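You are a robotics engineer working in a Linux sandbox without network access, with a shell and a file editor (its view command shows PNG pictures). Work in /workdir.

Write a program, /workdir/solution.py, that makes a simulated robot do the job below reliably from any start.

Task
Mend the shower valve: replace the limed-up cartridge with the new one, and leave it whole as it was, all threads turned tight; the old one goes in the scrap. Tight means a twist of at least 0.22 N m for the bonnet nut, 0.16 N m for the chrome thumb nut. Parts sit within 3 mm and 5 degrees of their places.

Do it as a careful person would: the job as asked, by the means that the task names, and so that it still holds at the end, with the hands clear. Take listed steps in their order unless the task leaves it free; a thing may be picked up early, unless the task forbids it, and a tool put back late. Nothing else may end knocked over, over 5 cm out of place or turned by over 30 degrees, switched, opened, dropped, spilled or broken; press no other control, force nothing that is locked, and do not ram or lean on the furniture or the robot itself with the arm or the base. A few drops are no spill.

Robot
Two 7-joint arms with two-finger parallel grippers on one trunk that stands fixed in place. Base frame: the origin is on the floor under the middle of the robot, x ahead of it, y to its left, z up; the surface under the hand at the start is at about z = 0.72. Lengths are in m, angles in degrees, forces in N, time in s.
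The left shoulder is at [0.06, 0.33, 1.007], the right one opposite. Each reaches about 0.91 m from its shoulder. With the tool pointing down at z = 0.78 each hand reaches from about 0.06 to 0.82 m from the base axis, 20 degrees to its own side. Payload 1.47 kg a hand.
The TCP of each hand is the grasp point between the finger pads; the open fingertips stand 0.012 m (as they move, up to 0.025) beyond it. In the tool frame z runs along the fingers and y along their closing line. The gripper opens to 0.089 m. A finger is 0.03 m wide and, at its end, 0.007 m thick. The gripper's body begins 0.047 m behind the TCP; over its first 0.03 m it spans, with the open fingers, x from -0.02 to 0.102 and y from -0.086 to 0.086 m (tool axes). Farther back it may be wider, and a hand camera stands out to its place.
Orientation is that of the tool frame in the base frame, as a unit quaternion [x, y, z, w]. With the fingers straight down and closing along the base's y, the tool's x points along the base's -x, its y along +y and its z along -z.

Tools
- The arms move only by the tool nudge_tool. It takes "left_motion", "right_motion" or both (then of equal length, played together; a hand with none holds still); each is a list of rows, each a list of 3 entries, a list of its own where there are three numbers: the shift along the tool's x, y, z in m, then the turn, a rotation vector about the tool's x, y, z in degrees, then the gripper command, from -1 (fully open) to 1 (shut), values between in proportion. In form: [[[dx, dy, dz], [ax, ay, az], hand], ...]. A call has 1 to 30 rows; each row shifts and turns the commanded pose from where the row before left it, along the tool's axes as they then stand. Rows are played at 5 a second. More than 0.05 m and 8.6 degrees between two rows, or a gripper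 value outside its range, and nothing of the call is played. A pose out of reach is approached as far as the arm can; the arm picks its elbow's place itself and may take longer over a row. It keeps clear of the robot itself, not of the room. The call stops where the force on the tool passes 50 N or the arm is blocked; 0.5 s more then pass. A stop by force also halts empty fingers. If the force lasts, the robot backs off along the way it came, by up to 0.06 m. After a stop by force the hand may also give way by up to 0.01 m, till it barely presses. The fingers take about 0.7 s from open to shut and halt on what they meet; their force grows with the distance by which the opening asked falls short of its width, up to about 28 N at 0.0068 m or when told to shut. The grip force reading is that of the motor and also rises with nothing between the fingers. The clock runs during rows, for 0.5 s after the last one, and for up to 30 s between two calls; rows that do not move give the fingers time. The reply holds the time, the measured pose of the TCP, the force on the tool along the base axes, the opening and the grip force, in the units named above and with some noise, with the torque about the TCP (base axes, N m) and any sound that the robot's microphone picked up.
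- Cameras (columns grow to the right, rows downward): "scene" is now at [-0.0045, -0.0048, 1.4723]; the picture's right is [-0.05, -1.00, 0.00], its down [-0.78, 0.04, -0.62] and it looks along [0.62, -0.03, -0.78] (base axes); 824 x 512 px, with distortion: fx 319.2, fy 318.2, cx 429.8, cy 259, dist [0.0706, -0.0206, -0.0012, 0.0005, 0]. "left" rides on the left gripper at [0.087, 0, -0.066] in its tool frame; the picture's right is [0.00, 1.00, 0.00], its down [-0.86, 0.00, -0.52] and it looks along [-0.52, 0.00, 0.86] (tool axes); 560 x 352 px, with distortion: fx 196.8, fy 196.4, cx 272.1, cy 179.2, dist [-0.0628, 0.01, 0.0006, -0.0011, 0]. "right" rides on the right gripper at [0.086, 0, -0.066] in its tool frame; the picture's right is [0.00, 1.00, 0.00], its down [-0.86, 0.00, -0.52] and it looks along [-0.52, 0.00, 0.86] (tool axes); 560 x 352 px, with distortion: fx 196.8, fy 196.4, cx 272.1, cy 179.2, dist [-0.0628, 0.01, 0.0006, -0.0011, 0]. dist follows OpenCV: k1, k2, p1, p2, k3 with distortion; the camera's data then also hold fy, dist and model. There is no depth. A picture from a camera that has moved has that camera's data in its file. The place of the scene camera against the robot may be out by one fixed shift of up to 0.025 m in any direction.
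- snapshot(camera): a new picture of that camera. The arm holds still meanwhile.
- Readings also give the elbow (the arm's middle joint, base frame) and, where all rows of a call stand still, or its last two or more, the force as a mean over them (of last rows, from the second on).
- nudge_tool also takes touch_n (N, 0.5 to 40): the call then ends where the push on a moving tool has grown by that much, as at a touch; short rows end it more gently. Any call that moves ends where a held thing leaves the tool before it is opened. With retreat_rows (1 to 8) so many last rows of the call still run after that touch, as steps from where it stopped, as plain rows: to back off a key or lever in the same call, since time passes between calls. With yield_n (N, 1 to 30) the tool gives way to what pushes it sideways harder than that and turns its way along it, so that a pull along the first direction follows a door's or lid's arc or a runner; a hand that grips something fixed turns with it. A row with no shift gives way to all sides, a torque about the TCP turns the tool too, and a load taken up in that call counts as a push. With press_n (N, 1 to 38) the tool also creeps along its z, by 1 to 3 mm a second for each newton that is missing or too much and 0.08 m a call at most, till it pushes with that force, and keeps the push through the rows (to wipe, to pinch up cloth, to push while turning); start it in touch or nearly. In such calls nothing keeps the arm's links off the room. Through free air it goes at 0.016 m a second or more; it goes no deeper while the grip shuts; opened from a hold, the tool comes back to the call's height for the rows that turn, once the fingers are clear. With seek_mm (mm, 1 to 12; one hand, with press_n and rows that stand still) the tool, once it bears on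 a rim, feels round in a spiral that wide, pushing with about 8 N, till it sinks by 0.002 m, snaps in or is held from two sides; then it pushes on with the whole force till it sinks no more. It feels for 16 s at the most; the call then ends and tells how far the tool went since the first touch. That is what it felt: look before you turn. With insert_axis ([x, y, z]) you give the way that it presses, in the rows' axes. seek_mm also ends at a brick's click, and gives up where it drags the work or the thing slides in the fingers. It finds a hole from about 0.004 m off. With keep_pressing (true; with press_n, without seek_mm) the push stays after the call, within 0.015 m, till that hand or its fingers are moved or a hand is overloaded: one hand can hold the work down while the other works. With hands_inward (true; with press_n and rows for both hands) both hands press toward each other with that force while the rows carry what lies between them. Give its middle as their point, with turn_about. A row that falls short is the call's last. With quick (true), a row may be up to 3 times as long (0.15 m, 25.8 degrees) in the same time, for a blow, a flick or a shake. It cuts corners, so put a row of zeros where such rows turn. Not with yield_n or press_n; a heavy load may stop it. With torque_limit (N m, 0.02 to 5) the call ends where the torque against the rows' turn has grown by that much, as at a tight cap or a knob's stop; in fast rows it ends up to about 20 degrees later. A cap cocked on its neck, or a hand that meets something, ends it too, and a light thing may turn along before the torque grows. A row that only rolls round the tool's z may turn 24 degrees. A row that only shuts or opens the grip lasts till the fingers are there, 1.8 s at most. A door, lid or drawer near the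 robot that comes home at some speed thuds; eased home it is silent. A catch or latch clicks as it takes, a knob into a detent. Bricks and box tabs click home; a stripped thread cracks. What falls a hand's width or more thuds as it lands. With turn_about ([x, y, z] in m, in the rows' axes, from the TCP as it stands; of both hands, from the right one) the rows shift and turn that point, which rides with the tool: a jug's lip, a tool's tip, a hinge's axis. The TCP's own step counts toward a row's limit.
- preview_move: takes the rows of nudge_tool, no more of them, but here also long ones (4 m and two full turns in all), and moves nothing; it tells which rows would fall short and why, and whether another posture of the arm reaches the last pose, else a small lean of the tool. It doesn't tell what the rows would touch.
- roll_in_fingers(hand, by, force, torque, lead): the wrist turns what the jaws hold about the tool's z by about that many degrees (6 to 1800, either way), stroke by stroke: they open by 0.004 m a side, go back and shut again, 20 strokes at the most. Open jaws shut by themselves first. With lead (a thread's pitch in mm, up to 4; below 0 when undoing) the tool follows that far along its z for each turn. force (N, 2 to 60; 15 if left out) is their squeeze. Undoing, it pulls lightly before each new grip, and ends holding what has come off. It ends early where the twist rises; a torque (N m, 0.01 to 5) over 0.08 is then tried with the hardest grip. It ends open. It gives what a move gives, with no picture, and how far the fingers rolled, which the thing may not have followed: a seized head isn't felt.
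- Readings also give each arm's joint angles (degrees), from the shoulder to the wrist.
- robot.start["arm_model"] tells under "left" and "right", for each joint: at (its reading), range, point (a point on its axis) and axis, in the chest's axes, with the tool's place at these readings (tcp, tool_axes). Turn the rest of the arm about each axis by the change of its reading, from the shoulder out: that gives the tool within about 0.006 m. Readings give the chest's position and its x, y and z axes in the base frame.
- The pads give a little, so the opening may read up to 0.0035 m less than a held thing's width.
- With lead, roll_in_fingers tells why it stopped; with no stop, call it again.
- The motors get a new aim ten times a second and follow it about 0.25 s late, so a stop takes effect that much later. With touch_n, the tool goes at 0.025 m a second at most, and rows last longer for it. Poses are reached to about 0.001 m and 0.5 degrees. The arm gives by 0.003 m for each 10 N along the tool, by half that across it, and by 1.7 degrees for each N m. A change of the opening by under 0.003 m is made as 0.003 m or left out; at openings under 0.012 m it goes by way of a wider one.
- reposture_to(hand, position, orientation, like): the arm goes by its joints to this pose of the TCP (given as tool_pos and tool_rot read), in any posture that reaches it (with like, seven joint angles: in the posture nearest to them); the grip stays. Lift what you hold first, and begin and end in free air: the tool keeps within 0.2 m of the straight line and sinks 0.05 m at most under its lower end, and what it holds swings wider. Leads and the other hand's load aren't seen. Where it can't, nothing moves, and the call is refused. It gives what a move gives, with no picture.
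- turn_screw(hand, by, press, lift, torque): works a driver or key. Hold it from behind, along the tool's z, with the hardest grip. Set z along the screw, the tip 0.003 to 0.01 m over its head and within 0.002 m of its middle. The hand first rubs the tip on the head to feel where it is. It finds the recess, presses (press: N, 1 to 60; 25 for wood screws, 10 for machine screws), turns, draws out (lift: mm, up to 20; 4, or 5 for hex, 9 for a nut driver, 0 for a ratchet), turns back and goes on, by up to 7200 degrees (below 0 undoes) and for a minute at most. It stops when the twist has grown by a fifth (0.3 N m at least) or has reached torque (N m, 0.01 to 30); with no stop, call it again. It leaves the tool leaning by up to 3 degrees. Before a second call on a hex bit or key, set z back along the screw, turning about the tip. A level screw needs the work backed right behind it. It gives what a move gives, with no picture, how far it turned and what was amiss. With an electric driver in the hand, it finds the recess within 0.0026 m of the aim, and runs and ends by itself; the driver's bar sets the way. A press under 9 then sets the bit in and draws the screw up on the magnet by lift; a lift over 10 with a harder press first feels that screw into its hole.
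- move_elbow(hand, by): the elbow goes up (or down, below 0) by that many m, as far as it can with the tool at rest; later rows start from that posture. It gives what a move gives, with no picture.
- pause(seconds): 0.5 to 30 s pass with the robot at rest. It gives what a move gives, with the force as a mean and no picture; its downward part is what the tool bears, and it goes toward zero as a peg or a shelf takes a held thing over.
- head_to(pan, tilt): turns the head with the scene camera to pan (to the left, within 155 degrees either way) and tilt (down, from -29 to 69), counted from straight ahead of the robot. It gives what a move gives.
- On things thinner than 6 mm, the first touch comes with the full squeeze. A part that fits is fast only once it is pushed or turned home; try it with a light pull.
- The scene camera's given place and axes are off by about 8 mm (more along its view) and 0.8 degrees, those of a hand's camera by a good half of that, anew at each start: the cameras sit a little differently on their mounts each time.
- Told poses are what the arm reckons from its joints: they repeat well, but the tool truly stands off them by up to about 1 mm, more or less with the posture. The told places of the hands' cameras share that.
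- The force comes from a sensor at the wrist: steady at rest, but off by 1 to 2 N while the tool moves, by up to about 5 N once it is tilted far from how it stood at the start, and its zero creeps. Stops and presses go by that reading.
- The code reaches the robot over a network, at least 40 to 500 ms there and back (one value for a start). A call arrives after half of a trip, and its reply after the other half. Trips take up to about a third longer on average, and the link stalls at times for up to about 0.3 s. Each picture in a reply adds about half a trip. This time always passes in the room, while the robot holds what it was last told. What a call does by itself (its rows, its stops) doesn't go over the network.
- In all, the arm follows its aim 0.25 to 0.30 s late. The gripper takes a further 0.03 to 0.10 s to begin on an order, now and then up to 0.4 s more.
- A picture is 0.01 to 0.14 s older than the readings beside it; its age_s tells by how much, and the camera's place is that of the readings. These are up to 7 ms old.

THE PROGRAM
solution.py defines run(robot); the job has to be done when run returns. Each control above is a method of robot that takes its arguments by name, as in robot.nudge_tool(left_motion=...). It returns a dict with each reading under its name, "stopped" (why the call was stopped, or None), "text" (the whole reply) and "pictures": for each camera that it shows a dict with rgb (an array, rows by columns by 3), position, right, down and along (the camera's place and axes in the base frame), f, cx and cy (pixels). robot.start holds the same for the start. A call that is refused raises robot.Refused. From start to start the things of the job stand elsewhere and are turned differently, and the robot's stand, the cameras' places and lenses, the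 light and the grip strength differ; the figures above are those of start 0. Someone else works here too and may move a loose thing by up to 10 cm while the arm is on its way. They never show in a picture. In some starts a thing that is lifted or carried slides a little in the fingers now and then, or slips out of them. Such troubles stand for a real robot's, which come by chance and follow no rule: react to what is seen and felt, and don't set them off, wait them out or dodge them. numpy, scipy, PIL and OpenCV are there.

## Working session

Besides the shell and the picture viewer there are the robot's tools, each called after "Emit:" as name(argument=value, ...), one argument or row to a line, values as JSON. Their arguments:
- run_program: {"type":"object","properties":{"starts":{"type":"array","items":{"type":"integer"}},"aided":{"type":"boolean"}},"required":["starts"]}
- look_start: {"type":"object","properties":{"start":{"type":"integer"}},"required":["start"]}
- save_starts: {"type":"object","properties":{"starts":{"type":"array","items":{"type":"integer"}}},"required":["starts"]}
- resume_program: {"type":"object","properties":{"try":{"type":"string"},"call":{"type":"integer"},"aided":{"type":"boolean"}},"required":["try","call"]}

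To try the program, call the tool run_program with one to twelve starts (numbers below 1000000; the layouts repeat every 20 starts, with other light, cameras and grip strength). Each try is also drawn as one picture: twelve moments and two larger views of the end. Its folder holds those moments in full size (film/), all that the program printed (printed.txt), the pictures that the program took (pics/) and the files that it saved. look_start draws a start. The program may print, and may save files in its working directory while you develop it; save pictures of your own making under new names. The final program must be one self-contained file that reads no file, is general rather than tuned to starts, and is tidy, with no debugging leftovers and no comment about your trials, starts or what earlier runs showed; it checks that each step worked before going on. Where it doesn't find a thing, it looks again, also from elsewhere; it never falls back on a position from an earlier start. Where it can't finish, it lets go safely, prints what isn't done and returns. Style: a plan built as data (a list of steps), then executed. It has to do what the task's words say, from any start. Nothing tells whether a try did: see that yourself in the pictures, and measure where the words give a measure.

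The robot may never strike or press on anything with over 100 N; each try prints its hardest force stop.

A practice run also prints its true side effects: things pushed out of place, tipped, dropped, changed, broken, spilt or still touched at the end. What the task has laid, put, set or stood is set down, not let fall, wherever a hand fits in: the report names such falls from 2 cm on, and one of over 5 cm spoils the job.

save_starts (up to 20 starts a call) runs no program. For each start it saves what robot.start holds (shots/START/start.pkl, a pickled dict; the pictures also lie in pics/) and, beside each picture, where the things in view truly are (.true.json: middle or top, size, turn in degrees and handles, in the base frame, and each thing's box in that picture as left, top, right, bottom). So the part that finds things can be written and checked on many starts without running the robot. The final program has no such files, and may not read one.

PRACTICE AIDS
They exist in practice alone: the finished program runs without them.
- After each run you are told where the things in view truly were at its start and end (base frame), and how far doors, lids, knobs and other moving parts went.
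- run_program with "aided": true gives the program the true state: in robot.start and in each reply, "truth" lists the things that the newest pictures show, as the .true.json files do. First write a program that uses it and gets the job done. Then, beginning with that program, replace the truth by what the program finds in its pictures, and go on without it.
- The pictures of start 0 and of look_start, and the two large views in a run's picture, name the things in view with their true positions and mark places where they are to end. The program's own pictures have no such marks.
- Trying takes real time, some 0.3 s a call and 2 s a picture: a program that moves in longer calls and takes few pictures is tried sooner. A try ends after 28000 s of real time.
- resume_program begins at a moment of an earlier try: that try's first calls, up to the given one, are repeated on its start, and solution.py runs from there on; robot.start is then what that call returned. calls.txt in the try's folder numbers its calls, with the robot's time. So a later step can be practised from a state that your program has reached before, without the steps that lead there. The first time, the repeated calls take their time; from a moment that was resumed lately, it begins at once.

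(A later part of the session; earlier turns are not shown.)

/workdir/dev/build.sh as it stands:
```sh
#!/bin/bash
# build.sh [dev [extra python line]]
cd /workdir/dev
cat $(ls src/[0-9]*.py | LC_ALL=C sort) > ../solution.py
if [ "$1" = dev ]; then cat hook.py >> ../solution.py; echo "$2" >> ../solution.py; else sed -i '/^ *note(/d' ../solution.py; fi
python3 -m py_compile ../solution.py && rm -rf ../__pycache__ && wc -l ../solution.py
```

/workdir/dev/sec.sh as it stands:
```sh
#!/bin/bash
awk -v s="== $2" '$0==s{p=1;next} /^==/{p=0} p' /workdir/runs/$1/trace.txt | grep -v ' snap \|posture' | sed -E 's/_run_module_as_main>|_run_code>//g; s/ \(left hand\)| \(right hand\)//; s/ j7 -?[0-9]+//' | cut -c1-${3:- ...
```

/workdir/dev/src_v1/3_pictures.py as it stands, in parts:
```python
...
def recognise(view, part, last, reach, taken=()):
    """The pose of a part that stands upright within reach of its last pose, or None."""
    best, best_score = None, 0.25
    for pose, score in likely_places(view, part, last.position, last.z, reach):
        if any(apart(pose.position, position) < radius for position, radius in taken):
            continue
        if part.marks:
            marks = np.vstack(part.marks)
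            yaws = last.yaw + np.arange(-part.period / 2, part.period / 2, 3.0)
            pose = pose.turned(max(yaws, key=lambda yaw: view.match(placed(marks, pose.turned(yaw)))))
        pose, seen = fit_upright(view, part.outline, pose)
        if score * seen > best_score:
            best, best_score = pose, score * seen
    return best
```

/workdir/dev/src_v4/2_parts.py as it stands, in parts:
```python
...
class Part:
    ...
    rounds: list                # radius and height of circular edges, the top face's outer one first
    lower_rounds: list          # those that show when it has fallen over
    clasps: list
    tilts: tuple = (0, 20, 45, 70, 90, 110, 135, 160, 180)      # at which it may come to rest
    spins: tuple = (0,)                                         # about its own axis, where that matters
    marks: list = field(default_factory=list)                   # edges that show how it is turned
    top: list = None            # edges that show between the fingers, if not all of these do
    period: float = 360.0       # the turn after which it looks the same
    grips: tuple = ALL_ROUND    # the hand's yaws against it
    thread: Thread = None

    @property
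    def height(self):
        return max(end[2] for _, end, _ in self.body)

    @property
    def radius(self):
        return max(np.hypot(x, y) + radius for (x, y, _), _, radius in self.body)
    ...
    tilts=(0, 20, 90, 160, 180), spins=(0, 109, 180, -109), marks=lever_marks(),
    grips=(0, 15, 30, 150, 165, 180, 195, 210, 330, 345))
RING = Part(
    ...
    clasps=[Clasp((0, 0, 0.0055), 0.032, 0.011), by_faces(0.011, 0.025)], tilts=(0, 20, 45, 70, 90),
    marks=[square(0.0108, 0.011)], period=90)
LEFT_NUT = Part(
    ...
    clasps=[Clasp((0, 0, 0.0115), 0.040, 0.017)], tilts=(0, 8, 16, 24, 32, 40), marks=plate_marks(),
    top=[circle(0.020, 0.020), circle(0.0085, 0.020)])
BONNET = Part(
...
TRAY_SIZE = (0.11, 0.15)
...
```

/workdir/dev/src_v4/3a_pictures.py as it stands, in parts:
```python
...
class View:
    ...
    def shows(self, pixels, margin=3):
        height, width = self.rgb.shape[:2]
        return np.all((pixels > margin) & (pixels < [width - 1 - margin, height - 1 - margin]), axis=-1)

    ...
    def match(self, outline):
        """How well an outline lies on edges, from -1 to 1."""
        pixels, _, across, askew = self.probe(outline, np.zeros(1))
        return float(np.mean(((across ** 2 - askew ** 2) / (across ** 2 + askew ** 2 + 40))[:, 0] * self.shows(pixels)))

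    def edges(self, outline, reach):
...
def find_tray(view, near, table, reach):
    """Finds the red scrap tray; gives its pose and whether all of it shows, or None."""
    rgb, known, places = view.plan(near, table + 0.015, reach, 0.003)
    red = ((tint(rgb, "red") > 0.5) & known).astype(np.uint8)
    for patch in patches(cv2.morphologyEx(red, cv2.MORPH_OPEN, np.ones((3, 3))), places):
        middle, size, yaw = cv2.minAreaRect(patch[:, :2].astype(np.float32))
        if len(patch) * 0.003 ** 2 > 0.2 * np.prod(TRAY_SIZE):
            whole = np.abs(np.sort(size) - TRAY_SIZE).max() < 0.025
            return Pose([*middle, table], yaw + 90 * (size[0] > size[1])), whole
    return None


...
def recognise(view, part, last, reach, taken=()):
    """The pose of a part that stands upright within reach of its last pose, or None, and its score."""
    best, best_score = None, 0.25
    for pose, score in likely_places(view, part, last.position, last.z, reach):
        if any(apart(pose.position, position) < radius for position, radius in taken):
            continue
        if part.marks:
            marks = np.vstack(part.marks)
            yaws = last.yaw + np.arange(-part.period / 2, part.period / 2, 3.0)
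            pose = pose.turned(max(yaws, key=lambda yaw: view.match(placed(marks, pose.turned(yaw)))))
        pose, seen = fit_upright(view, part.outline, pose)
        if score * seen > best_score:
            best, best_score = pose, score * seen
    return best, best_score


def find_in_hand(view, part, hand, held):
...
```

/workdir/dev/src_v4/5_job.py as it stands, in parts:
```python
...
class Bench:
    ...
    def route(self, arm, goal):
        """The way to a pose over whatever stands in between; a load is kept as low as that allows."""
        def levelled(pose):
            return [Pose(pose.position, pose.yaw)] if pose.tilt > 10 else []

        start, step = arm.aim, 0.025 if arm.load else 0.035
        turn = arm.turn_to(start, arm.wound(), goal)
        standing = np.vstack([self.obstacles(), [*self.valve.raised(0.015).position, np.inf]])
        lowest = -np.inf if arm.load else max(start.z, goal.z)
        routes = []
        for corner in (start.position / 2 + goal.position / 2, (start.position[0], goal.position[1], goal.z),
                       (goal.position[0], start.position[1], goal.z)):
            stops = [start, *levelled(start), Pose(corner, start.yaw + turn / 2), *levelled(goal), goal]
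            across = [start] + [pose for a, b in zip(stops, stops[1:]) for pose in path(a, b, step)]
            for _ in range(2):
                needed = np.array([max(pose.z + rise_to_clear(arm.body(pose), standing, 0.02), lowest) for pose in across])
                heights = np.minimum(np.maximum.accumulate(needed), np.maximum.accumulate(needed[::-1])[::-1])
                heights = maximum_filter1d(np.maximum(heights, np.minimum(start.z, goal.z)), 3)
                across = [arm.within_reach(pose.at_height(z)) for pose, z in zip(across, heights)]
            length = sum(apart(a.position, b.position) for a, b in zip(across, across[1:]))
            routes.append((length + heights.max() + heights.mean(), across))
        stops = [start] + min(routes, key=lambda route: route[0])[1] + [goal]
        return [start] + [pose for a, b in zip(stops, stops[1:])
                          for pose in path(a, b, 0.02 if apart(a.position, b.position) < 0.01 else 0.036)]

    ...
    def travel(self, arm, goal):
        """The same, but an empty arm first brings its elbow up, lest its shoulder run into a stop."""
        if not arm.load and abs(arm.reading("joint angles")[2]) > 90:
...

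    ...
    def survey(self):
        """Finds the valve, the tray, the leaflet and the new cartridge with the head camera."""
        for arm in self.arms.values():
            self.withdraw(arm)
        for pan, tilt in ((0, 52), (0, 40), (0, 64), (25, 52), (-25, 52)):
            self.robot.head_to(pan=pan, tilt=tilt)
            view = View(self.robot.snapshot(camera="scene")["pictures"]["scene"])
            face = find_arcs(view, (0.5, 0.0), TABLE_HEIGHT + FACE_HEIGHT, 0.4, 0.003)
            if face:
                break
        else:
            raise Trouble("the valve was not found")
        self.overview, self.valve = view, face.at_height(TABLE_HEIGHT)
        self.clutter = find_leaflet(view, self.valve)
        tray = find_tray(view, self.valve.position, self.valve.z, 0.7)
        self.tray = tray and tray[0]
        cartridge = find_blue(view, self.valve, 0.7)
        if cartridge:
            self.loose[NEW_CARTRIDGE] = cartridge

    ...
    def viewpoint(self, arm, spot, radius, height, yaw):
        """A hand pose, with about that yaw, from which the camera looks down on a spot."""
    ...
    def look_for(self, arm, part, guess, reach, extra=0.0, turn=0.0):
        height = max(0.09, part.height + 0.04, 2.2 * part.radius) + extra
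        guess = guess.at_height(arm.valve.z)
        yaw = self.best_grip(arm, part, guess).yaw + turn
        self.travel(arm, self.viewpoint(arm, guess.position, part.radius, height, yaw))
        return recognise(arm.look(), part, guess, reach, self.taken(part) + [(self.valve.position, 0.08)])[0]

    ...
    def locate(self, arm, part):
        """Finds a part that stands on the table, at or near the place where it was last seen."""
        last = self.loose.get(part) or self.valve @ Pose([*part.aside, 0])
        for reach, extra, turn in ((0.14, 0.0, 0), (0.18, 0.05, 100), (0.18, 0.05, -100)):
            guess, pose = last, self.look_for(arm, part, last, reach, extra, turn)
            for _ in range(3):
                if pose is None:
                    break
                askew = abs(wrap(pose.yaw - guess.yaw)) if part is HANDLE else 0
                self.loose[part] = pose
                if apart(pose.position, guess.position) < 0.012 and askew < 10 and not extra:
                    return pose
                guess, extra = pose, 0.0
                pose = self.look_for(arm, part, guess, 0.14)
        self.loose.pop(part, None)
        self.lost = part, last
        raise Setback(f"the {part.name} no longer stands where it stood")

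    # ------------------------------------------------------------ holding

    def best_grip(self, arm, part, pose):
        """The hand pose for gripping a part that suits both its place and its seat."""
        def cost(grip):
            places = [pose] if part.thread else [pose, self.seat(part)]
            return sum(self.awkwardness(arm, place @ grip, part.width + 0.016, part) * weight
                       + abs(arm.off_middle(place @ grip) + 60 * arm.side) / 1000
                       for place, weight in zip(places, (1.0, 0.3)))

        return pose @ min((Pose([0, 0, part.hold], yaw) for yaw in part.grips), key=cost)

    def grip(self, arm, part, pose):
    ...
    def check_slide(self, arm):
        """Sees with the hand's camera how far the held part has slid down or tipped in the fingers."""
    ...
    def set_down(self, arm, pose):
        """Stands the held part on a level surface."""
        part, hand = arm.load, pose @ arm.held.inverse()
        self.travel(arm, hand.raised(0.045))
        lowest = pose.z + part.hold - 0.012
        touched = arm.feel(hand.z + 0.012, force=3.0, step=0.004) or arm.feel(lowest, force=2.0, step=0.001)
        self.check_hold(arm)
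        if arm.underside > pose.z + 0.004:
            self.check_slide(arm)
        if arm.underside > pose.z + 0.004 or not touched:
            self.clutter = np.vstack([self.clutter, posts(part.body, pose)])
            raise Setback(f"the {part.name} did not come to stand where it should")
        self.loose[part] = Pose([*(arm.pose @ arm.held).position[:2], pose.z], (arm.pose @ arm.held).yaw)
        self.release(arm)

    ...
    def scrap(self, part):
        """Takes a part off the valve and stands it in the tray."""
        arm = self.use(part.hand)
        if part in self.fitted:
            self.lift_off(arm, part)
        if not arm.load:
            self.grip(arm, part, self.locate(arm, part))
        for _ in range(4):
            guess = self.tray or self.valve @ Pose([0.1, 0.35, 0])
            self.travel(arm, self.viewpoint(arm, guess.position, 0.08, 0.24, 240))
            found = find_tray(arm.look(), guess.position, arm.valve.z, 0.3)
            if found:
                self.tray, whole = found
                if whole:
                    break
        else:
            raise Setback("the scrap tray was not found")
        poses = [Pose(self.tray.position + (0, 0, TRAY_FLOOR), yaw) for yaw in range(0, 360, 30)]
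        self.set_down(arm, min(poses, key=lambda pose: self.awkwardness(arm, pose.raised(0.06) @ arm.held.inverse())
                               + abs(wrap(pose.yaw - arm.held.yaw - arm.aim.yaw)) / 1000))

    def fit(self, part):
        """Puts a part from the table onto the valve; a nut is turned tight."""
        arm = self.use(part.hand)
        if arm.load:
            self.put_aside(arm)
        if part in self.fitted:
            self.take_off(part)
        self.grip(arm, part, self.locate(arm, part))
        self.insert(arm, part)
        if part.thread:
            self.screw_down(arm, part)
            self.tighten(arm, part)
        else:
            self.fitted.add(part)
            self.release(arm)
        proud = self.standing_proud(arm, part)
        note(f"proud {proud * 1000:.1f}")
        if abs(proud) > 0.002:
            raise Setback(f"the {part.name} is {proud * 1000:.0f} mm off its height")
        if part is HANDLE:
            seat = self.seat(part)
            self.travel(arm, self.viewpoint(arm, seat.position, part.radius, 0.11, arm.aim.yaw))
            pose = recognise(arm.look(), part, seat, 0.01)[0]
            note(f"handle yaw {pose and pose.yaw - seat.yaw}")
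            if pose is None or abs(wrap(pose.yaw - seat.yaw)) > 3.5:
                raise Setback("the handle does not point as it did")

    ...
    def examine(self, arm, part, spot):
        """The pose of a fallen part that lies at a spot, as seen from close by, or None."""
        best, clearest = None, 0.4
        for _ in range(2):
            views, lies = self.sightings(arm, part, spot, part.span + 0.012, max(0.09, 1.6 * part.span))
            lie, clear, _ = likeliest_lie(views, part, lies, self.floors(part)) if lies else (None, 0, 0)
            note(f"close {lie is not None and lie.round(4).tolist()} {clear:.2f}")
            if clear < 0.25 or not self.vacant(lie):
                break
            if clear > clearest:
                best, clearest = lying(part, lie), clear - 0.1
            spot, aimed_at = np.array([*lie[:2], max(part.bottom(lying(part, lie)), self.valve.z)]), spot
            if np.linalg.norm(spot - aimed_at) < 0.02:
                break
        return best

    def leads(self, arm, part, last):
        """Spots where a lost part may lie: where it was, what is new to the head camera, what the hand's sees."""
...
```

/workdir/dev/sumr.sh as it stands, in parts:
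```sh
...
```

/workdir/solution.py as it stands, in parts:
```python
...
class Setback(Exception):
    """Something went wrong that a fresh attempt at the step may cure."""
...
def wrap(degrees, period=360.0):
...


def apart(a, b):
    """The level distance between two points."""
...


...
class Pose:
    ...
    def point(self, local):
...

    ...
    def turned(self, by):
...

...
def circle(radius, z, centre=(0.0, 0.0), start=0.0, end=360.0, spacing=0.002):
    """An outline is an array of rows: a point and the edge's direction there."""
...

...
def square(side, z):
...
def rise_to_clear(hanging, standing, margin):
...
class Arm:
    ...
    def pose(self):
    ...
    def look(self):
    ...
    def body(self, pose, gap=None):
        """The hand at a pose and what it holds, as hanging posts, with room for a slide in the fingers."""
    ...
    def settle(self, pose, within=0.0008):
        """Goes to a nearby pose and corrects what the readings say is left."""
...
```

```bash
cd /workdir/dev; python3 - <<'E'
def sub(f,a,b,n=1):
    s=open('src/'+f).read(); assert s.count(a)==n,(f,a,s.count(a)); open('src/'+f,'w').write(s.replace(a,b))
sub('2_parts.py',"grips=(0, 15, 30, 150, 165, 180, 195, 210, 330, 345))","grips=(0, 18, 36, 144, 162, 180, 198, 216, 324, 342))")
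sub('2_parts.py',"marks=[square(0.0108, 0.011)], period=90)","marks=[square(0.0108, 0.011)], period=90, grips=tuple(range(0, 360, 18)))")
sub('2_parts.py',"top=[circle(0.020, 0.020), circle(0.0085, 0.020)])","top=[circle(0.020, 0.020), circle(0.0085, 0.020)], grips=tuple(range(0, 360, 30)))")
sub('2_parts.py',"# the hand's yaws against it\n","# the hand's yaws against it at which the jaws meet its flats\n")
sub('3a_pictures.py','''"""Finds the red scrap tray; gives its pose and whether all of it shows, or None."""''','''"""Finds the red scrap tray; gives its pose, or None, and whether all of it shows."""''')
sub('3a_pictures.py','''yaw + 90 * (size[0] > size[1])), whole
    return None
''','''yaw + 90 * (size[0] > size[1])), whole
    return None, False
''')
sub('3a_pictures.py','''        return float(np.mean(((across ** 2 - askew ** 2) / (across ** 2 + askew ** 2 + 40))[:, 0] * self.shows(pixels)))
''','''        match = (across ** 2 - askew ** 2) / (across ** 2 + askew ** 2 + 40)
        return float(np.mean(match[:, 0] * self.shows(pixels)))
''')
sub('3a_pictures.py','''within reach of its last pose, or None, and its score."""''','''within reach of its last pose, or None."""''')
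sub('3a_pictures.py','''    return best, best_score

''','''    return best

''')
sub('5_job.py',"[(self.valve.position, 0.08)])[0]","[(self.valve.position, 0.08)])")
sub('5_job.py',"recognise(arm.look(), part, seat, 0.01)[0]","recognise(arm.look(), part, seat, 0.01)")
sub('5_job.py',"> 3.5:","> 3:")
sub('5_job.py','''        tray = find_tray(view, self.valve.position, self.valve.z, 0.7)
        self.tray = tray and tray[0]
''','''        self.tray, _ = find_tray(view, self.valve.position, self.valve.z, 0.7)
''')
sub('5_job.py','''        for _ in range(4):
            guess = self.tray or self.valve @ Pose([0.1, 0.35, 0])
            self.travel(arm, self.viewpoint(arm, guess.position, 0.08, 0.24, 240))
            found = find_tray(arm.look(), guess.position, arm.valve.z, 0.3)
            if found:
                self.tray, whole = found
                if whole:
                    break
        else:
            raise Setback("the scrap tray was not found")
''','''        self.locate_tray(arm)
''')
sub('5_job.py','''                               + abs(wrap(pose.yaw - arm.held.yaw - arm.aim.yaw)) / 1000))
''','''                               + abs(wrap(pose.yaw - arm.held.yaw - arm.aim.yaw)) / 1000))
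        self.locate_tray(arm)
        if apart(self.loose[part].position, self.tray.position) > min(TRAY_SIZE) / 2 - part.radius:
            raise Setback(f"the {part.name} does not stand in the tray")
''')
sub('5_job.py','''        raise Setback(f"the {part.name} no longer stands where it stood")
''','''        raise Setback(f"the {part.name} no longer stands where it stood")

    def locate_tray(self, arm):
        """Finds the tray from above: where it was last seen, or else anywhere on the arm's side of the table."""
        sighted = self.tray
        for y, x in product((0.45, 0.3, 0.15), (-0.05, 0.1)):
            spot = sighted.position if sighted else self.valve.point([x, y * arm.side, 0])
            self.travel(arm, self.viewpoint(arm, spot, 0.08, 0.24, 240))
            sighted, whole = find_tray(arm.look(), spot, arm.valve.z, 0.3)
            self.tray = sighted or self.tray
            if whole:
                return
        raise Setback("the scrap tray was not found")
''')
sub('5_job.py','''            self.check_slide(arm)
            arm.settle(entry.turned(turn)''','''            self.check_slide(arm)
            if arm.held.z < -part.hold - 0.02:
                raise Setback(f"the {part.name} has slid to the very fingertips")
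            arm.settle(entry.turned(turn)''')
sub('5_job.py','''                needed = np.array([max(pose.z + rise_to_clear(arm.body(pose), standing, 0.02), lowest) for pose in across])
''','''                needed = [max(pose.z + rise_to_clear(arm.body(pose), standing, 0.02), lowest) for pose in across]
''')
E
./build.sh; awk 'length>120{print FILENAME": "FNR}' ../solution.py; python3 -m pyflakes ../solution.py 2>&1 | head; ./build.sh dev
```

```text
1700 ../solution.py
../solution.py: 1497
python3.13: No module named pyflakes
1788 ../solution.py
```

Emit:
run_program(
  starts=[19,40,41,42,45,46,48,49,50,52,53,54],
  aided=true,
)

```text
start 19: the program ran to its end; ended at 1645 s after 390 calls; force stops 0; side effects: none; picture: runs/032_start19/film.png
truly, at the start (base frame, m): new cartridge middle [0.54, -0.177, 0.77], turned -157.0 degrees; face plate middle [0.425, 0.05, 0.814], turned -90.0 degrees; shower handle middle [0.405, 0.05, 0.85], turned -90.0 degrees; chrome thumb nut middle [0.425, 0.11, 0.814], turned -90.0 degrees; chrome thumb nut middle [0.425, -0.01, 0.814], turned -90.0 degrees; scrap top [0.585, 0.41, 0.724], turned -90.0 degrees
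truly, at the end (base frame, m): face plate middle [0.425, 0.049, 0.814], turned -90.0 degrees; shower handle middle [0.405, 0.05, 0.85], turned -90.0 degrees; chrome thumb nut middle [0.425, 0.11, 0.814], turned 8.0 degrees; chrome thumb nut middle [0.425, -0.01, 0.814], turned -136.0 degrees; limed-up cartridge middle [0.586, 0.406, 0.774], turned 60.0 degrees; scrap top [0.585, 0.41, 0.724], turned -90.0 degrees; scrap tray middle [0.585, 0.41, 0.735], turned -90.0 degrees
screw on the right thumb nut: the fingers did not close on the right thumb nut
The valve is mended.

start 40: the program ran to its end; ended at 1683 s after 378 calls; force stops 0; side effects: none; picture: runs/032_start40/film.png
truly, at the start (base frame, m): new cartridge middle [0.526, -0.301, 0.77], turned -111.0 degrees; face plate middle [0.525, -0.05, 0.814], turned -90.0 degrees; shower handle middle [0.505, -0.05, 0.85], turned -90.0 degrees; chrome thumb nut middle [0.525, 0.01, 0.814], turned -90.0 degrees; chrome thumb nut middle [0.525, -0.11, 0.814], turned -90.0 degrees; scrap top [0.685, 0.31, 0.724], turned -90.0 degrees
truly, at the end (base frame, m): face plate middle [0.525, -0.051, 0.814], turned -90.0 degrees; shower handle middle [0.505, -0.05, 0.85], turned -90.0 degrees; chrome thumb nut middle [0.525, 0.01, 0.814], turned -5.0 degrees; chrome thumb nut middle [0.525, -0.11, 0.814], turned 3.0 degrees; limed-up cartridge middle [0.686, 0.308, 0.774], turned 60.0 degrees; scrap top [0.685, 0.31, 0.724], turned -90.0 degrees
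The valve is mended.

start 41: the program ran to its end; ended at 1587 s after 373 calls; force stops 0; side effects: none; picture: runs/032_start41/film.png
truly, at the start (base frame, m): new cartridge middle [0.62, -0.126, 0.77], turned 96.0 degrees; face plate middle [0.575, 0.05, 0.814], turned -90.0 degrees; shower handle middle [0.555, 0.05, 0.85], turned -90.0 degrees; chrome thumb nut middle [0.575, 0.11, 0.814], turned -90.0 degrees; chrome thumb nut middle [0.575, -0.01, 0.814], turned -90.0 degrees; scrap top [0.735, 0.41, 0.724], turned -90.0 degrees; shower valve leaflet middle [0.819, -0.01, 0.853], turned -92.0 degrees
truly, at the end (base frame, m): face plate middle [0.575, 0.05, 0.814], turned -90.0 degrees; shower handle middle [0.555, 0.05, 0.85], turned -91.0 degrees; chrome thumb nut middle [0.575, 0.11, 0.814], turned -9.0 degrees; chrome thumb nut middle [0.575, -0.01, 0.814], turned 21.0 degrees; limed-up cartridge middle [0.737, 0.407, 0.774], turned 60.0 degrees; scrap top [0.735, 0.41, 0.724], turned -90.0 degrees
The valve is mended.

start 42: the program ran to its end; ended at 1640 s after 403 calls; force stops 0; side effects: none; picture: runs/032_start42/film.png
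truly, at the start (base frame, m): new cartridge middle [0.513, -0.296, 0.77], turned 123.0 degrees; face plate middle [0.575, -0.1, 0.814], turned -90.0 degrees; stop ring middle [0.575, -0.1, 0.83], turned -90.0 degrees; shower handle middle [0.555, -0.1, 0.85], turned -90.0 degrees; chrome thumb nut middle [0.575, -0.04, 0.814], turned -90.0 degrees; chrome thumb nut middle [0.575, -0.16, 0.814], turned -90.0 degrees; scrap top [0.735, 0.26, 0.724], turned -90.0 degrees
truly, at the end (base frame, m): face plate middle [0.575, -0.1, 0.814], turned -90.0 degrees; shower handle middle [0.555, -0.101, 0.85], turned -90.0 degrees; chrome thumb nut middle [0.575, -0.04, 0.814], turned -11.0 degrees; chrome thumb nut middle [0.575, -0.16, 0.814], turned 80.0 degrees; limed-up cartridge middle [0.736, 0.257, 0.774], turned 60.0 degrees; scrap top [0.735, 0.26, 0.724], turned -90.0 degrees
The valve is mended.

start 45: the program ran to its end; ended at 1777 s after 491 calls; force stops 0; side effects: none; picture: runs/032_start45/film.png
truly, at the start (base frame, m): new cartridge middle [0.408, -0.257, 0.77], turned -103.0 degrees; face plate middle [0.475, -0.05, 0.814], turned -90.0 degrees; shower handle middle [0.455, -0.05, 0.85], turned -90.0 degrees; chrome thumb nut middle [0.475, 0.01, 0.814], turned -90.0 degrees; chrome thumb nut middle [0.475, -0.11, 0.814], turned -90.0 degrees; scrap top [0.635, 0.31, 0.724], turned -90.0 degrees; shower valve leaflet middle [0.736, -0.121, 0.853], turned -87.0 degrees
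truly, at the end (base frame, m): face plate middle [0.475, -0.051, 0.814], turned -90.0 degrees; shower handle middle [0.455, -0.05, 0.85], turned -90.0 degrees; chrome thumb nut middle [0.475, 0.01, 0.814], turned -4.0 degrees; chrome thumb nut middle [0.475, -0.11, 0.814], turned -9.0 degrees; limed-up cartridge middle [0.637, 0.307, 0.774], turned 60.0 degrees; scrap top [0.635, 0.31, 0.724], turned -90.0 degrees
screw on the right thumb nut: the right thumb nut slipped out of the fingers
screw on the right thumb nut: the right thumb nut slipped out of the fingers
The valve is mended.

start 46: the program ran to its end; ended at 1543 s after 363 calls; force stops 0; side effects: none; picture: runs/032_start46/film.png
truly, at the start (base frame, m): new cartridge middle [0.697, -0.141, 0.77], turned 169.0 degrees; face plate middle [0.575, 0.05, 0.814], turned -90.0 degrees; shower handle middle [0.555, 0.05, 0.85], turned -90.0 degrees; chrome thumb nut middle [0.575, 0.11, 0.814], turned -90.0 degrees; chrome thumb nut middle [0.575, -0.01, 0.814], turned -90.0 degrees; scrap top [0.735, 0.41, 0.724], turned -90.0 degrees
truly, at the end (base frame, m): face plate middle [0.575, 0.05, 0.814], turned -90.0 degrees; shower handle middle [0.555, 0.05, 0.85], turned -91.0 degrees; chrome thumb nut middle [0.575, 0.11, 0.814], turned -9.0 degrees; chrome thumb nut middle [0.575, -0.01, 0.814], turned -71.0 degrees; limed-up cartridge middle [0.736, 0.407, 0.774], turned 60.0 degrees; scrap top [0.735, 0.41, 0.724], turned -90.0 degrees
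The valve is mended.

start 48: the program ran to its end; ended at 1643 s after 425 calls; force stops 0; side effects: none; picture: runs/032_start48/film.png
truly, at the start (base frame, m): new cartridge middle [0.557, -0.332, 0.77], turned 99.0 degrees; face plate middle [0.375, 0.0, 0.814], turned -90.0 degrees; shower handle middle [0.355, 0.0, 0.85], turned -90.0 degrees; chrome thumb nut middle [0.375, 0.06, 0.814], turned -90.0 degrees; chrome thumb nut middle [0.375, -0.06, 0.814], turned -90.0 degrees; scrap top [0.535, 0.36, 0.724], turned -90.0 degrees; scrap tray middle [0.535, 0.36, 0.735], turned -90.0 degrees; shower valve leaflet middle [0.735, -0.051, 0.853], turned -73.0 degrees
truly, at the end (base frame, m): face plate middle [0.375, 0.0, 0.814], turned -90.0 degrees; shower handle middle [0.355, -0.001, 0.85], turned -90.0 degrees; chrome thumb nut middle [0.375, 0.06, 0.814], turned 8.0 degrees; chrome thumb nut middle [0.375, -0.06, 0.814], turned -86.0 degrees; limed-up cartridge middle [0.537, 0.357, 0.774], turned 60.0 degrees; scrap top [0.535, 0.36, 0.724], turned -90.0 degrees; scrap tray middle [0.535, 0.36, 0.735], turned -90.0 degrees
screw on the bonnet nut: the bonnet nut slipped out of the fingers
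screw on the right thumb nut: the right thumb nut slipped out of the fingers
The valve is mended.

start 49: the program ran to its end; ended at 1531 s after 378 calls; force stops 0; side effects: none; picture: runs/032_start49/film.png
truly, at the start (base frame, m): new cartridge middle [0.736, -0.299, 0.77], turned 108.0 degrees; face plate middle [0.425, 0.0, 0.814], turned -90.0 degrees; shower handle middle [0.405, 0.0, 0.85], turned -90.0 degrees; chrome thumb nut middle [0.425, 0.06, 0.814], turned -90.0 degrees; chrome thumb nut middle [0.425, -0.06, 0.814], turned -90.0 degrees; scrap top [0.585, 0.36, 0.724], turned -90.0 degrees; shower valve leaflet middle [0.676, 0.035, 0.853], turned -81.0 degrees
truly, at the end (base frame, m): face plate middle [0.424, 0.0, 0.814], turned -90.0 degrees; shower handle middle [0.404, 0.001, 0.85], turned -90.0 degrees; chrome thumb nut middle [0.425, 0.06, 0.814], turned 5.0 degrees; chrome thumb nut middle [0.425, -0.06, 0.814], turned -132.0 degrees; limed-up cartridge middle [0.586, 0.356, 0.774], turned 60.0 degrees; scrap top [0.585, 0.36, 0.724], turned -90.0 degrees; scrap tray middle [0.585, 0.36, 0.735], turned -90.0 degrees
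The valve is mended.

start 50: the program ran to its end; ended at 1935 s after 544 calls; force stops 0; side effects: none; picture: runs/032_start50/film.png
truly, at the start (base frame, m): new cartridge middle [0.72, -0.066, 0.77], turned 66.0 degrees; face plate middle [0.575, 0.05, 0.814], turned -90.0 degrees; shower handle middle [0.555, 0.05, 0.85], turned -90.0 degrees; chrome thumb nut middle [0.575, 0.11, 0.814], turned -90.0 degrees; chrome thumb nut middle [0.575, -0.01, 0.814], turned -90.0 degrees; scrap top [0.735, 0.41, 0.724], turned -90.0 degrees
truly, at the end (base frame, m): face plate middle [0.576, 0.049, 0.814], turned -90.0 degrees; shower handle middle [0.555, 0.05, 0.85], turned -90.0 degrees; chrome thumb nut middle [0.575, 0.11, 0.814], turned 126.0 degrees; chrome thumb nut middle [0.575, -0.01, 0.814], turned -116.0 degrees; limed-up cartridge middle [0.738, 0.406, 0.774], turned 60.0 degrees; scrap top [0.735, 0.41, 0.724], turned -90.0 degrees
fit the new cartridge: the new cartridge would not go onto its seat
fit the new cartridge: the new cartridge did not come to stand where it should
fit the new cartridge: the new cartridge did not come to stand where it should
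fit the new cartridge: the new cartridge did not come to stand where it should
screw on the left thumb nut: the left thumb nut slipped out of the fingers
fit the handle: the handle slipped out of the fingers
The valve is mended.

start 52: the program ran to its end; ended at 1560 s after 384 calls; force stops 0; side effects: none; picture: runs/032_start52/film.png
truly, at the start (base frame, m): new cartridge middle [0.54, -0.183, 0.77], turned 29.0 degrees; face plate middle [0.475, 0.0, 0.814], turned -90.0 degrees; shower handle middle [0.455, 0.0, 0.85], turned -90.0 degrees; chrome thumb nut middle [0.475, 0.06, 0.814], turned -90.0 degrees; chrome thumb nut middle [0.475, -0.06, 0.814], turned -90.0 degrees; scrap top [0.635, 0.36, 0.724], turned -90.0 degrees
truly, at the end (base frame, m): face plate middle [0.475, 0.0, 0.814], turned -90.0 degrees; shower handle middle [0.454, 0.001, 0.85], turned -90.0 degrees; chrome thumb nut middle [0.475, 0.06, 0.814], turned -13.0 degrees; chrome thumb nut middle [0.475, -0.06, 0.814], turned 45.0 degrees; limed-up cartridge middle [0.636, 0.356, 0.774], turned 60.0 degrees; scrap top [0.635, 0.36, 0.724], turned -90.0 degrees; scrap tray middle [0.635, 0.36, 0.735], turned -90.0 degrees
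The valve is mended.

start 53: the program ran to its end; ended at 1632 s after 409 calls; force stops 0; side effects: none; picture: runs/032_start53/film.png
truly, at the start (base frame, m): new cartridge middle [0.505, -0.249, 0.77], turned 100.0 degrees; face plate middle [0.425, 0.0, 0.814], turned -90.0 degrees; shower handle middle [0.405, 0.0, 0.85], turned -90.0 degrees; chrome thumb nut middle [0.425, 0.06, 0.814], turned -90.0 degrees; chrome thumb nut middle [0.425, -0.06, 0.814], turned -90.0 degrees; scrap top [0.585, 0.36, 0.724], turned -90.0 degrees; scrap tray middle [0.585, 0.36, 0.735], turned -90.0 degrees; shower valve leaflet middle [0.706, -0.044, 0.853], turned -71.0 degrees
truly, at the end (base frame, m): face plate middle [0.425, 0.001, 0.814], turned -90.0 degrees; shower handle middle [0.406, -0.001, 0.85], turned -89.0 degrees; chrome thumb nut middle [0.425, 0.06, 0.814], turned 6.0 degrees; chrome thumb nut middle [0.425, -0.06, 0.814], turned -2.0 degrees; limed-up cartridge middle [0.588, 0.356, 0.774], turned 60.0 degrees; scrap top [0.585, 0.36, 0.724], turned -90.0 degrees; scrap tray middle [0.585, 0.36, 0.735], turned -90.0 degrees
fit the handle: the handle slipped out of the fingers
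The valve is mended.

start 54: the program ran to its end; ended at 1628 s after 389 calls; force stops 0; side effects: none; picture: runs/032_start54/film.png
truly, at the start (base frame, m): new cartridge middle [0.491, -0.179, 0.77], turned 11.0 degrees; face plate middle [0.575, 0.0, 0.814], turned -90.0 degrees; stop ring middle [0.575, 0.0, 0.83], turned -90.0 degrees; shower handle middle [0.555, 0.0, 0.85], turned -90.0 degrees; chrome thumb nut middle [0.575, 0.06, 0.814], turned -90.0 degrees; chrome thumb nut middle [0.575, -0.06, 0.814], turned -90.0 degrees; scrap top [0.735, 0.36, 0.724], turned -90.0 degrees
truly, at the end (base frame, m): face plate middle [0.574, -0.001, 0.814], turned -90.0 degrees; shower handle middle [0.556, -0.001, 0.85], turned -91.0 degrees; chrome thumb nut middle [0.575, 0.06, 0.814], turned -23.0 degrees; chrome thumb nut middle [0.575, -0.06, 0.814], turned 44.0 degrees; limed-up cartridge middle [0.735, 0.357, 0.774], turned 60.0 degrees; scrap top [0.735, 0.36, 0.724], turned -90.0 degrees
take off the stop ring: the stop ring slipped out of the fingers
The valve is mended.
```

```bash
cd /workdir/dev; ./sumr.sh 032; ./sec.sh 032_start50 "fit the new cartridge" 170 | head -150
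```

```text
## 032_start19 390 calls, elbow 11 repost 0
 <fingers did not close on the right thumb nut> 
## 032_start40 378 calls, elbow 12 repost 0
## 032_start41 373 calls, elbow 11 repost 0
## 032_start42 403 calls, elbow 21 repost 2
## 032_start45 491 calls, elbow 15 repost 0
 <slip> cR(0.024,8>68.0)cc <slip> cR(0.024,8>68.0)cc
## 032_start46 363 calls, elbow 13 repost 0
## 032_start48 425 calls, elbow 13 repost 0
 <slip> cc
 <slip> c
## 032_start49 378 calls, elbow 12 repost 0
## 032_start50 544 calls, elbow 14 repost 0
 <new cartridge would not go onto its seat>  <new cartridge did not come to stand where it should>  <new cartridge did not come to stand where it should>  <new cartridge did not come to stand where it should> 
 <slip> ccccWcR(0.024,8>68.0)cc
 <slip> cc
## 032_start52 384 calls, elbow 11 repost 0
## 032_start53 409 calls, elbow 13 repost 0
 <slip> cc
## 032_start54 389 calls, elbow 11 repost 0
 <slip> cc
156 t786 l fit>use>withdraw p 0.3306 0.4206 1.0510 e 0.2 -0.1 119.9 F 0.4 0.0 0.3 Tz 0.03 g 0.0241 0 
157 t787 l use>withdraw>raise_elbow p 0.3306 0.4206 1.0511 e 0.3 -0.1 120.0 F 0.2 0.2 0.1 Tz 0.03 g 0.0241 0 left hand out of reach, approached as far as the arm can: row
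158 t792 r locate>look_for>travel p 0.7141 -0.1442 0.8603 e 0.0 0.0 -90.3 F 0.3 0.0 -1.0 Tz 0.00 g 0.0381 0 
      * located new cartridge 0.7186 -0.0649 yaw 156.0
160 t794 r fit>grip>jaws p 0.7142 -0.1445 0.8608 e 0.0 0.0 -90.3 F 0.3 -0.1 -1.0 Tz 0.00 g 0.0262 0 
161 t796 r fit>grip>travel p 0.7191 -0.0653 0.8707 e -0.2 0.1 -114.3 F 0.4 -0.1 -0.7 Tz -0.01 g 0.0259 0 
162 t799 r fit>grip>feel p 0.7192 -0.0656 0.8168 e -0.2 0.1 -114.3 F 0.2 0.5 -0.8 Tz 0.00 g 0.0262 0 
163 t800 r fit>grip>settle p 0.7195 -0.0658 0.8163 e -0.2 0.1 -114.3 F 0.1 0.0 -0.6 Tz 0.00 g 0.0262 0 
164 t801 r fit>grip>settle p 0.7193 -0.0647 0.8163 e -0.2 0.1 -114.3 F 0.1 0.1 -0.8 Tz -0.01 g 0.0262 0 
165 t802 r fit>grip>settle p 0.7185 -0.0649 0.8154 e -0.2 0.1 -114.3 F 0.2 0.0 -0.7 Tz -0.01 g 0.0262 0 
166 t803 r fit>grip>jaws p 0.7183 -0.0658 0.8152 e -0.1 0.1 -114.3 F 0.3 0.1 -0.7 Tz -0.01 g 0.0101 28 
167 t808 r fit>insert>travel p 0.5750 0.0506 0.9249 e -0.2 0.0 90.0 F 0.2 0.2 -1.5 Tz 0.00 g 0.0101 28 
        T new cartridge 0.573 0.050 0.879 y-90 t0
      * in hand [-0.0003  0.0046  0.    ] seen 0.43
      * held [-0.0008  0.     -0.0904] pitch 0.0
169 t810 r fit>insert>settle p 0.5746 0.0502 0.8952 e -0.2 0.0 90.2 F 0.6 0.0 -1.2 Tz 0.00 g 0.0101 28 
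        T new cartridge 0.573 0.050 0.850 y-90 t0
170 t811 r fit>insert>settle p 0.5753 0.0502 0.8953 e -0.2 0.0 90.0 F 0.2 0.1 -1.5 Tz -0.01 g 0.0101 28 
171 t817 r fit>insert>feel p 0.5754 0.0508 0.8514 e -0.2 0.0 90.2 F 0.4 0.2 0.1 Tz 0.00 g 0.0101 28 
        T new cartridge 0.573 0.050 0.806 y-90 t0
172 t818 r fit>insert>feel p 0.5755 0.0509 0.8513 e -0.2 0.0 90.2 F 0.4 0.0 -0.1 Tz 0.00 g 0.0101 28 stopped in row 3: touch
      * in hand [-0.      0.005   0.0001] seen 0.50
      * held [-0.0008  0.     -0.09  ] pitch 0.0
174 t826 r fit>insert p 0.5730 0.0472 0.8521 e -1.2 -1.5 90.7 F 0.1 -0.2 0.1 Tz -0.01 g 0.0101 28 the right tool went since the first touch: [-0.0026, -0.0036, 0.0007] | 
        T new cartridge 0.572 0.048 0.807 y-89 t3
175 t828 r fit>insert>feel p 0.5733 0.0474 0.8520 e -1.3 -1.6 90.7 F 0.2 -0.2 -0.5 Tz -0.01 g 0.0101 28 stopped in row 4: touch
176 t832 r fit>insert>feel p 0.5736 0.0481 0.8952 e -1.3 -1.6 90.7 F 0.1 0.0 -1.4 Tz 0.00 g 0.0101 28 
        T new cartridge 0.572 0.049 0.850 y-89 t3
      * in hand [-0.0001  0.005  -0.    ] seen 0.56
      * held [-0.0008  0.     -0.09  ] pitch 0.0
178 t833 r fit>insert>settle p 0.5750 0.0522 0.8956 e -0.1 0.1 93.1 F 0.2 0.1 -1.4 Tz -0.01 g 0.0101 28 
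        T new cartridge 0.573 0.051 0.850 y-87 t1
179 t834 r fit>insert>settle p 0.5752 0.0500 0.8951 e -0.1 0.1 93.1 F 0.3 0.1 -1.9 Tz 0.00 g 0.0101 28 
        T new cartridge 0.573 0.049 0.850 y-87 t1
180 t834 r fit>insert>settle p 0.5751 0.0502 0.8951 e -0.1 0.1 93.1 F 0.2 0.0 -1.8 Tz 0.00 g 0.0101 28 
181 t841 r fit>insert>feel p 0.5747 0.0502 0.8512 e -0.1 0.1 93.1 F 0.0 -0.2 1.2 Tz 0.00 g 0.0101 28 
        T new cartridge 0.573 0.050 0.806 y-87 t1
182 t842 r fit>insert>feel p 0.5747 0.0502 0.8512 e -0.1 0.1 93.1 F 0.2 -0.1 -0.2 Tz -0.01 g 0.0101 28 stopped in row 3: touch
      * in hand [-0.0001  0.0051  0.0001] seen 0.53
      * held [-0.0008  0.     -0.0899] pitch 0.0
184 t850 r fit>insert p 0.5727 0.0484 0.8516 e -1.3 -1.3 93.2 F 0.5 0.5 -0.6 Tz -0.01 g 0.0101 28 the right tool went since the first touch: [-0.0022, -0.0023, 0.0005] | 
185 t852 r fit>insert>feel p 0.5732 0.0486 0.8516 e -1.2 -1.2 93.2 F 0.2 0.1 -0.4 Tz 0.00 g 0.0101 28 stopped in row 4: touch
186 t855 r fit>insert>feel p 0.5727 0.0486 0.8955 e -1.3 -1.3 93.2 F 0.1 0.0 -1.6 Tz -0.02 g 0.0101 28 
        T new cartridge 0.572 0.049 0.850 y-87 t2
      * in hand [-0.0003  0.0051  0.    ] seen 0.60
      * held [-0.0008  0.     -0.0899] pitch 0.0
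188 t856 r fit>insert>settle p 0.5748 0.0500 0.8955 e -0.1 -0.1 87.1 F 0.2 0.0 -1.8 Tz -0.01 g 0.0101 28 
        T new cartridge 0.573 0.050 0.850 y-93 t0
189 t857 r fit>insert>settle p 0.5757 0.0512 0.8946 e -0.1 -0.1 87.2 F 0.3 0.0 -1.6 Tz -0.01 g 0.0101 28 
190 t858 r fit>insert>settle p 0.5744 0.0500 0.8954 e -0.1 -0.1 87.2 F 0.2 -0.1 -1.6 Tz -0.01 g 0.0101 28 
191 t859 r fit>insert>settle p 0.5746 0.0509 0.8949 e -0.1 -0.1 87.2 F 0.2 0.0 -1.7 Tz -0.01 g 0.0101 28 
192 t862 r fit>insert>feel p 0.5750 0.0503 0.8784 e -0.1 -0.1 87.2 F -0.1 0.0 -2.0 Tz -0.01 g 0.0101 28 stopped in row 15: touch
        T new cartridge 0.573 0.050 0.833 y-93 t0
      * in hand [-0.0006  0.0052  0.    ] seen 0.58
      * held [-0.0008  0.     -0.0898] pitch 0.0
194 t868 r fit>insert p 0.5739 0.0502 0.8512 e -0.3 0.3 87.2 F 0.6 0.1 -0.3 Tz -0.01 g 0.0101 28 the right tool went since the first touch: [-0.0016, -0.0005, -0.0053] | 
        T new cartridge 0.572 0.050 0.806 y-93 t0
195 t870 r fit>insert>feel p 0.5741 0.0504 0.8512 e -0.3 0.3 87.2 F 0.1 -0.2 -0.4 Tz 0.00 g 0.0101 28 stopped in row 3: touch
196 t873 r fit>insert>feel p 0.5737 0.0500 0.8944 e -0.4 0.2 87.2 F 0.0 0.2 -1.8 Tz -0.01 g 0.0101 28 
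        T new cartridge 0.572 0.050 0.849 y-93 t1
      * PRINT fit the new cartridge: the new cartridge would not go onto its seat
197 t876 r back_off p 0.5736 0.0500 0.9349 e -0.4 0.2 87.2 F 0.5 -0.2 -2.1 Tz 0.00 g 0.0101 28 
        T new cartridge 0.572 0.050 0.890 y-93 t1
198 t880 r put_aside>set_down>travel p 0.5338 -0.2689 0.8548 e -0.1 -0.1 89.8 F 0.3 0.3 -1.7 Tz -0.01 g 0.0101 28 
        T new cartridge 0.532 -0.270 0.810 y-90 t1
199 t882 r put_aside>set_down>feel p 0.5340 -0.2693 0.8215 e 0.0 0.0 89.8 F 0.2 0.3 -1.7 Tz 0.00 g 0.0101 28 
        T new cartridge 0.532 -0.270 0.776 y-90 t1
200 t885 r put_aside>set_down>feel p 0.5348 -0.2685 0.8152 e -0.1 0.1 89.8 F 0.4 0.0 -0.6 Tz 0.01 g 0.0101 28 stopped in row 9: touch
        T new cartridge 0.533 -0.269 0.770 y-90 t1
      * in hand [-0.0001  0.0051  0.    ] seen 0.52
      * held [-0.0008  0.     -0.0899] pitch 0.0
      * PRINT fit the new cartridge: the new cartridge did not come to stand where it should
202 t887 r back_off p 0.5344 -0.2689 0.8551 e 0.0 0.0 89.8 F 0.0 -0.1 -2.0 Tz -0.02 g 0.0101 28 
        T new cartridge 0.532 -0.269 0.810 y-90 t1
203 t891 r put_aside>set_down>travel p 0.6139 -0.2693 0.8549 e -0.2 -0.0 89.8 F 0.2 0.0 -1.6 Tz 0.00 g 0.0101 27 
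        T new cartridge 0.612 -0.270 0.810 y-90 t1
204 t893 r put_aside>set_down>feel p 0.6146 -0.2692 0.8219 e 0.0 0.0 89.8 F 0.2 0.1 -1.8 Tz 0.00 g 0.0101 28 
        T new cartridge 0.613 -0.270 0.777 y-90 t1
205 t896 r put_aside>set_down>feel p 0.6148 -0.2694 0.8151 e -0.2 -0.0 89.8 F 0.4 -0.1 -0.7 Tz -0.01 g 0.0101 28 stopped in row 10: touch
        T new cartridge 0.613 -0.270 0.770 y-90 t1
      * in hand [-0.0002  0.0053  0.    ] seen 0.49
      * held [-0.0008  0.     -0.0897] pitch 0.0
      * PRINT fit the new cartridge: the new cartridge did not come to stand where it should
207 t898 r back_off p 0.6146 -0.2700 0.8556 e -0.2 -0.0 89.8 F 0.1 -0.1 -1.9 Tz -0.01 g 0.0101 27 
        T new cartridge 0.613 -0.270 0.810 y-90 t1
208 t902 r put_aside>set_down>travel p 0.4942 -0.2096 0.8560 e 0.4 -0.1 90.3 F 0.1 0.1 -1.7 Tz 0.00 g 0.0101 28 
        T new cartridge 0.492 -0.210 0.811 y-90 t1
209 t904 r put_aside>set_down>feel p 0.4938 -0.2105 0.8228 e 0.5 -0.0 90.3 F 0.3 0.0 -1.8 Tz 0.00 g 0.0101 28 
        T new cartridge 0.491 -0.211 0.777 y-90 t1
210 t907 r put_aside>set_down>feel p 0.4940 -0.2100 0.8156 e 0.5 -0.0 90.3 F 0.3 0.0 -0.9 Tz -0.01 g 0.0101 28 stopped in row 10: touch
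        T new cartridge 0.492 -0.210 0.770 y-90 t1
      * in hand [-0.0003  0.0047  0.    ] seen 0.48
      * held [-0.0008  0.     -0.0903] pitch 0.0
      * PRINT fit the new cartridge: the new cartridge did not come to stand where it should
212 t909 r back_off p 0.4942 -0.2103 0.8558 e 0.5 -0.0 90.3 F 0.3 -0.2 -1.9 Tz -0.01 g 0.0101 29 
        T new cartridge 0.492 -0.211 0.811 y-90 t1
213 t913 r put_aside>set_down>travel p 0.6551 -0.2104 0.8555 e -0.5 -0.2 89.8 F 0.1 -0.1 -1.9 Tz 0.00 g 0.0101 28 
        T new cartridge 0.654 -0.211 0.807 y-90 t1
214 t916 r put_aside>set_down>feel p 0.6555 -0.2101 0.8218 e -0.5 -0.2 89.8 F 0.1 -0.2 -1.7 Tz 0.01 g 0.0101 28 
        T new cartridge 0.654 -0.210 0.774 y-90 t1
215 t918 r put_aside>set_down>feel p 0.6554 -0.2099 0.8184 e 0.0 0.0 89.8 F 0.1 0.0 -0.7 Tz 0.00 g 0.0101 28 stopped in row 7: touch
        T new cartridge 0.654 -0.210 0.770 y-90 t0
      * in hand [-0.0008 -0.0041  0.0001] seen 0.54
      * held [-0.0008  0.     -0.0991] pitch 0.0
217 t919 r set_down>release>jaws p 0.6554 -0.2099 0.8183 e 0.0 0.0 89.8 F 0.1 0.0 -0.8 Tz 0.00 g 0.0241 0 
218 t920 r put_aside>set_down>release p 0.6551 -0.2101 0.8543 e -0.2 -0.0 89.8 F 0.0 0.0 -1.0 Tz -0.01 g 0.0241 0 
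219 t927 r locate>look_for>travel p 0.6942 -0.2782 0.8601 e 0.3 0.0 -59.9 F 0.1 0.0 -0.9 Tz -0.01 g 0.0241 0 
      * located new cartridge 0.6554 -0.2096 yaw -2.1
221 t928 r fit>grip>jaws p 0.6943 -0.2782 0.8603 e 0.3 0.0 -59.9 F 0.1 0.1 -0.9 Tz 0.00 g 0.0241 0 
222 t930 r fit>grip>travel p 0.6553 -0.2093 0.8702 e 0.4 0.1 -92.1 F 0.0 -0.4 -0.9 Tz -0.01 g 0.0241 0 
223 t933 r fit>grip>feel p 0.6552 -0.2098 0.8168 e 0.4 0.1 -91.9 F 0.1 0.1 -0.9 Tz -0.01 g 0.0241 0 
224 t934 r fit>grip>settle p 0.6552 -0.2096 0.8156 e 0.4 0.1 -91.9 F 0.1 -0.1 -0.8 Tz -0.01 g 0.0241 0 
225 t935 r fit>grip>jaws p 0.6551 -0.2096 0.8155 e 0.4 0.1 -91.9 F 0.0 -0.1 -0.8 Tz -0.01 g 0.0101 28 
226 t940 r fit>insert>travel p 0.5739 0.0498 0.9264 e 0.2 0.1 -90.1 F 0.2 -0.1 -1.9 Tz 0.00 g 0.0101 28 
        T new cartridge 0.572 0.049 0.881 y-90 t0
      * in hand [-0.0006 -0.0003  0.0001] seen 0.73
      * held [ 0.0002  0.     -0.095 ] pitch 0.0
228 t941 r fit>insert>settle p 0.5747 0.0496 0.9008 e 0.3 0.0 -90.2 F -0.2 0.0 -1.7 Tz -0.01 g 0.0101 28 
        T new cartridge 0.573 0.049 0.855 y-90 t0
229 t942 r fit>insert>settle p 0.5746 0.0497 0.9006 e 0.3 0.0 -90.2 F -0.2 0.1 -1.6 Tz -0.01 g 0.0101 28 
230 t942 r fit>insert>settle p 0.5746 0.0497 0.9006 e 0.3 0.0 -90.2 F -0.2 0.0 -1.8 Tz -0.01 g 0.0101 28 
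231 t949 r fit>insert>feel p 0.5748 0.0500 0.8545 e 0.2 0.0 -90.2 F -0.2 0.0 -1.9 Tz 0.00 g 0.0101 28 
        T new cartridge 0.573 0.050 0.809 y-90 t0
232 t951 r fit>insert>feel p 0.5751 0.0504 0.8515 e 0.2 0.1 -90.2 F 0.0 0.1 -0.5 Tz 0.00 g 0.0101 28 stopped in row 6: touch
        T new cartridge 0.573 0.050 0.806 y-90 t0
233 t952 r fit>release>jaws p 0.5751 0.0504 0.8514 e 0.2 0.1 -90.2 F -0.2 0.0 -0.9 Tz -0.01 g 0.0241 0 
234 t953 r fit>release p 0.5745 0.0500 0.8919 e 0.3 0.2 -90.2 F -0.3 0.0 -1.3 Tz -0.01 g 0.0241 0 
235 t954 r fit>standing_proud p 0.5747 0.0496 0.8983 e 0.3 0.2 -90.2 F -0.2 0.1 -1.0 Tz -0.01 g 0.0241 0 
236 t955 r fit>standing_proud>jaws p 0.5747 0.0496 0.8982 e 0.3 0.2 -90.2 F -0.1 -0.1 -0.9 Tz -0.01 g 0.0000 21 
237 t956 r fit>standing_proud p 0.5747 0.0487 0.8979 e 0.3 0.2 -90.2 F -0.2 0.0 -0.8 Tz -0.02 g 0.0000 22 
238 t960 r fit>standing_proud>feel p 0.5749 0.0493 0.8801 e 0.3 0.2 -90.0 F -0.3 -0.3 -0.5 Tz -0.01 g 0.0000 22 stopped in row 16: touch
239 t961 r fit>standing_proud p 0.5744 0.0500 0.9002 e -0.2 0.1 -90.0 F -0.1 0.1 -1.1 Tz -0.01 g 0.0000 21 
      * proud 0.0
```

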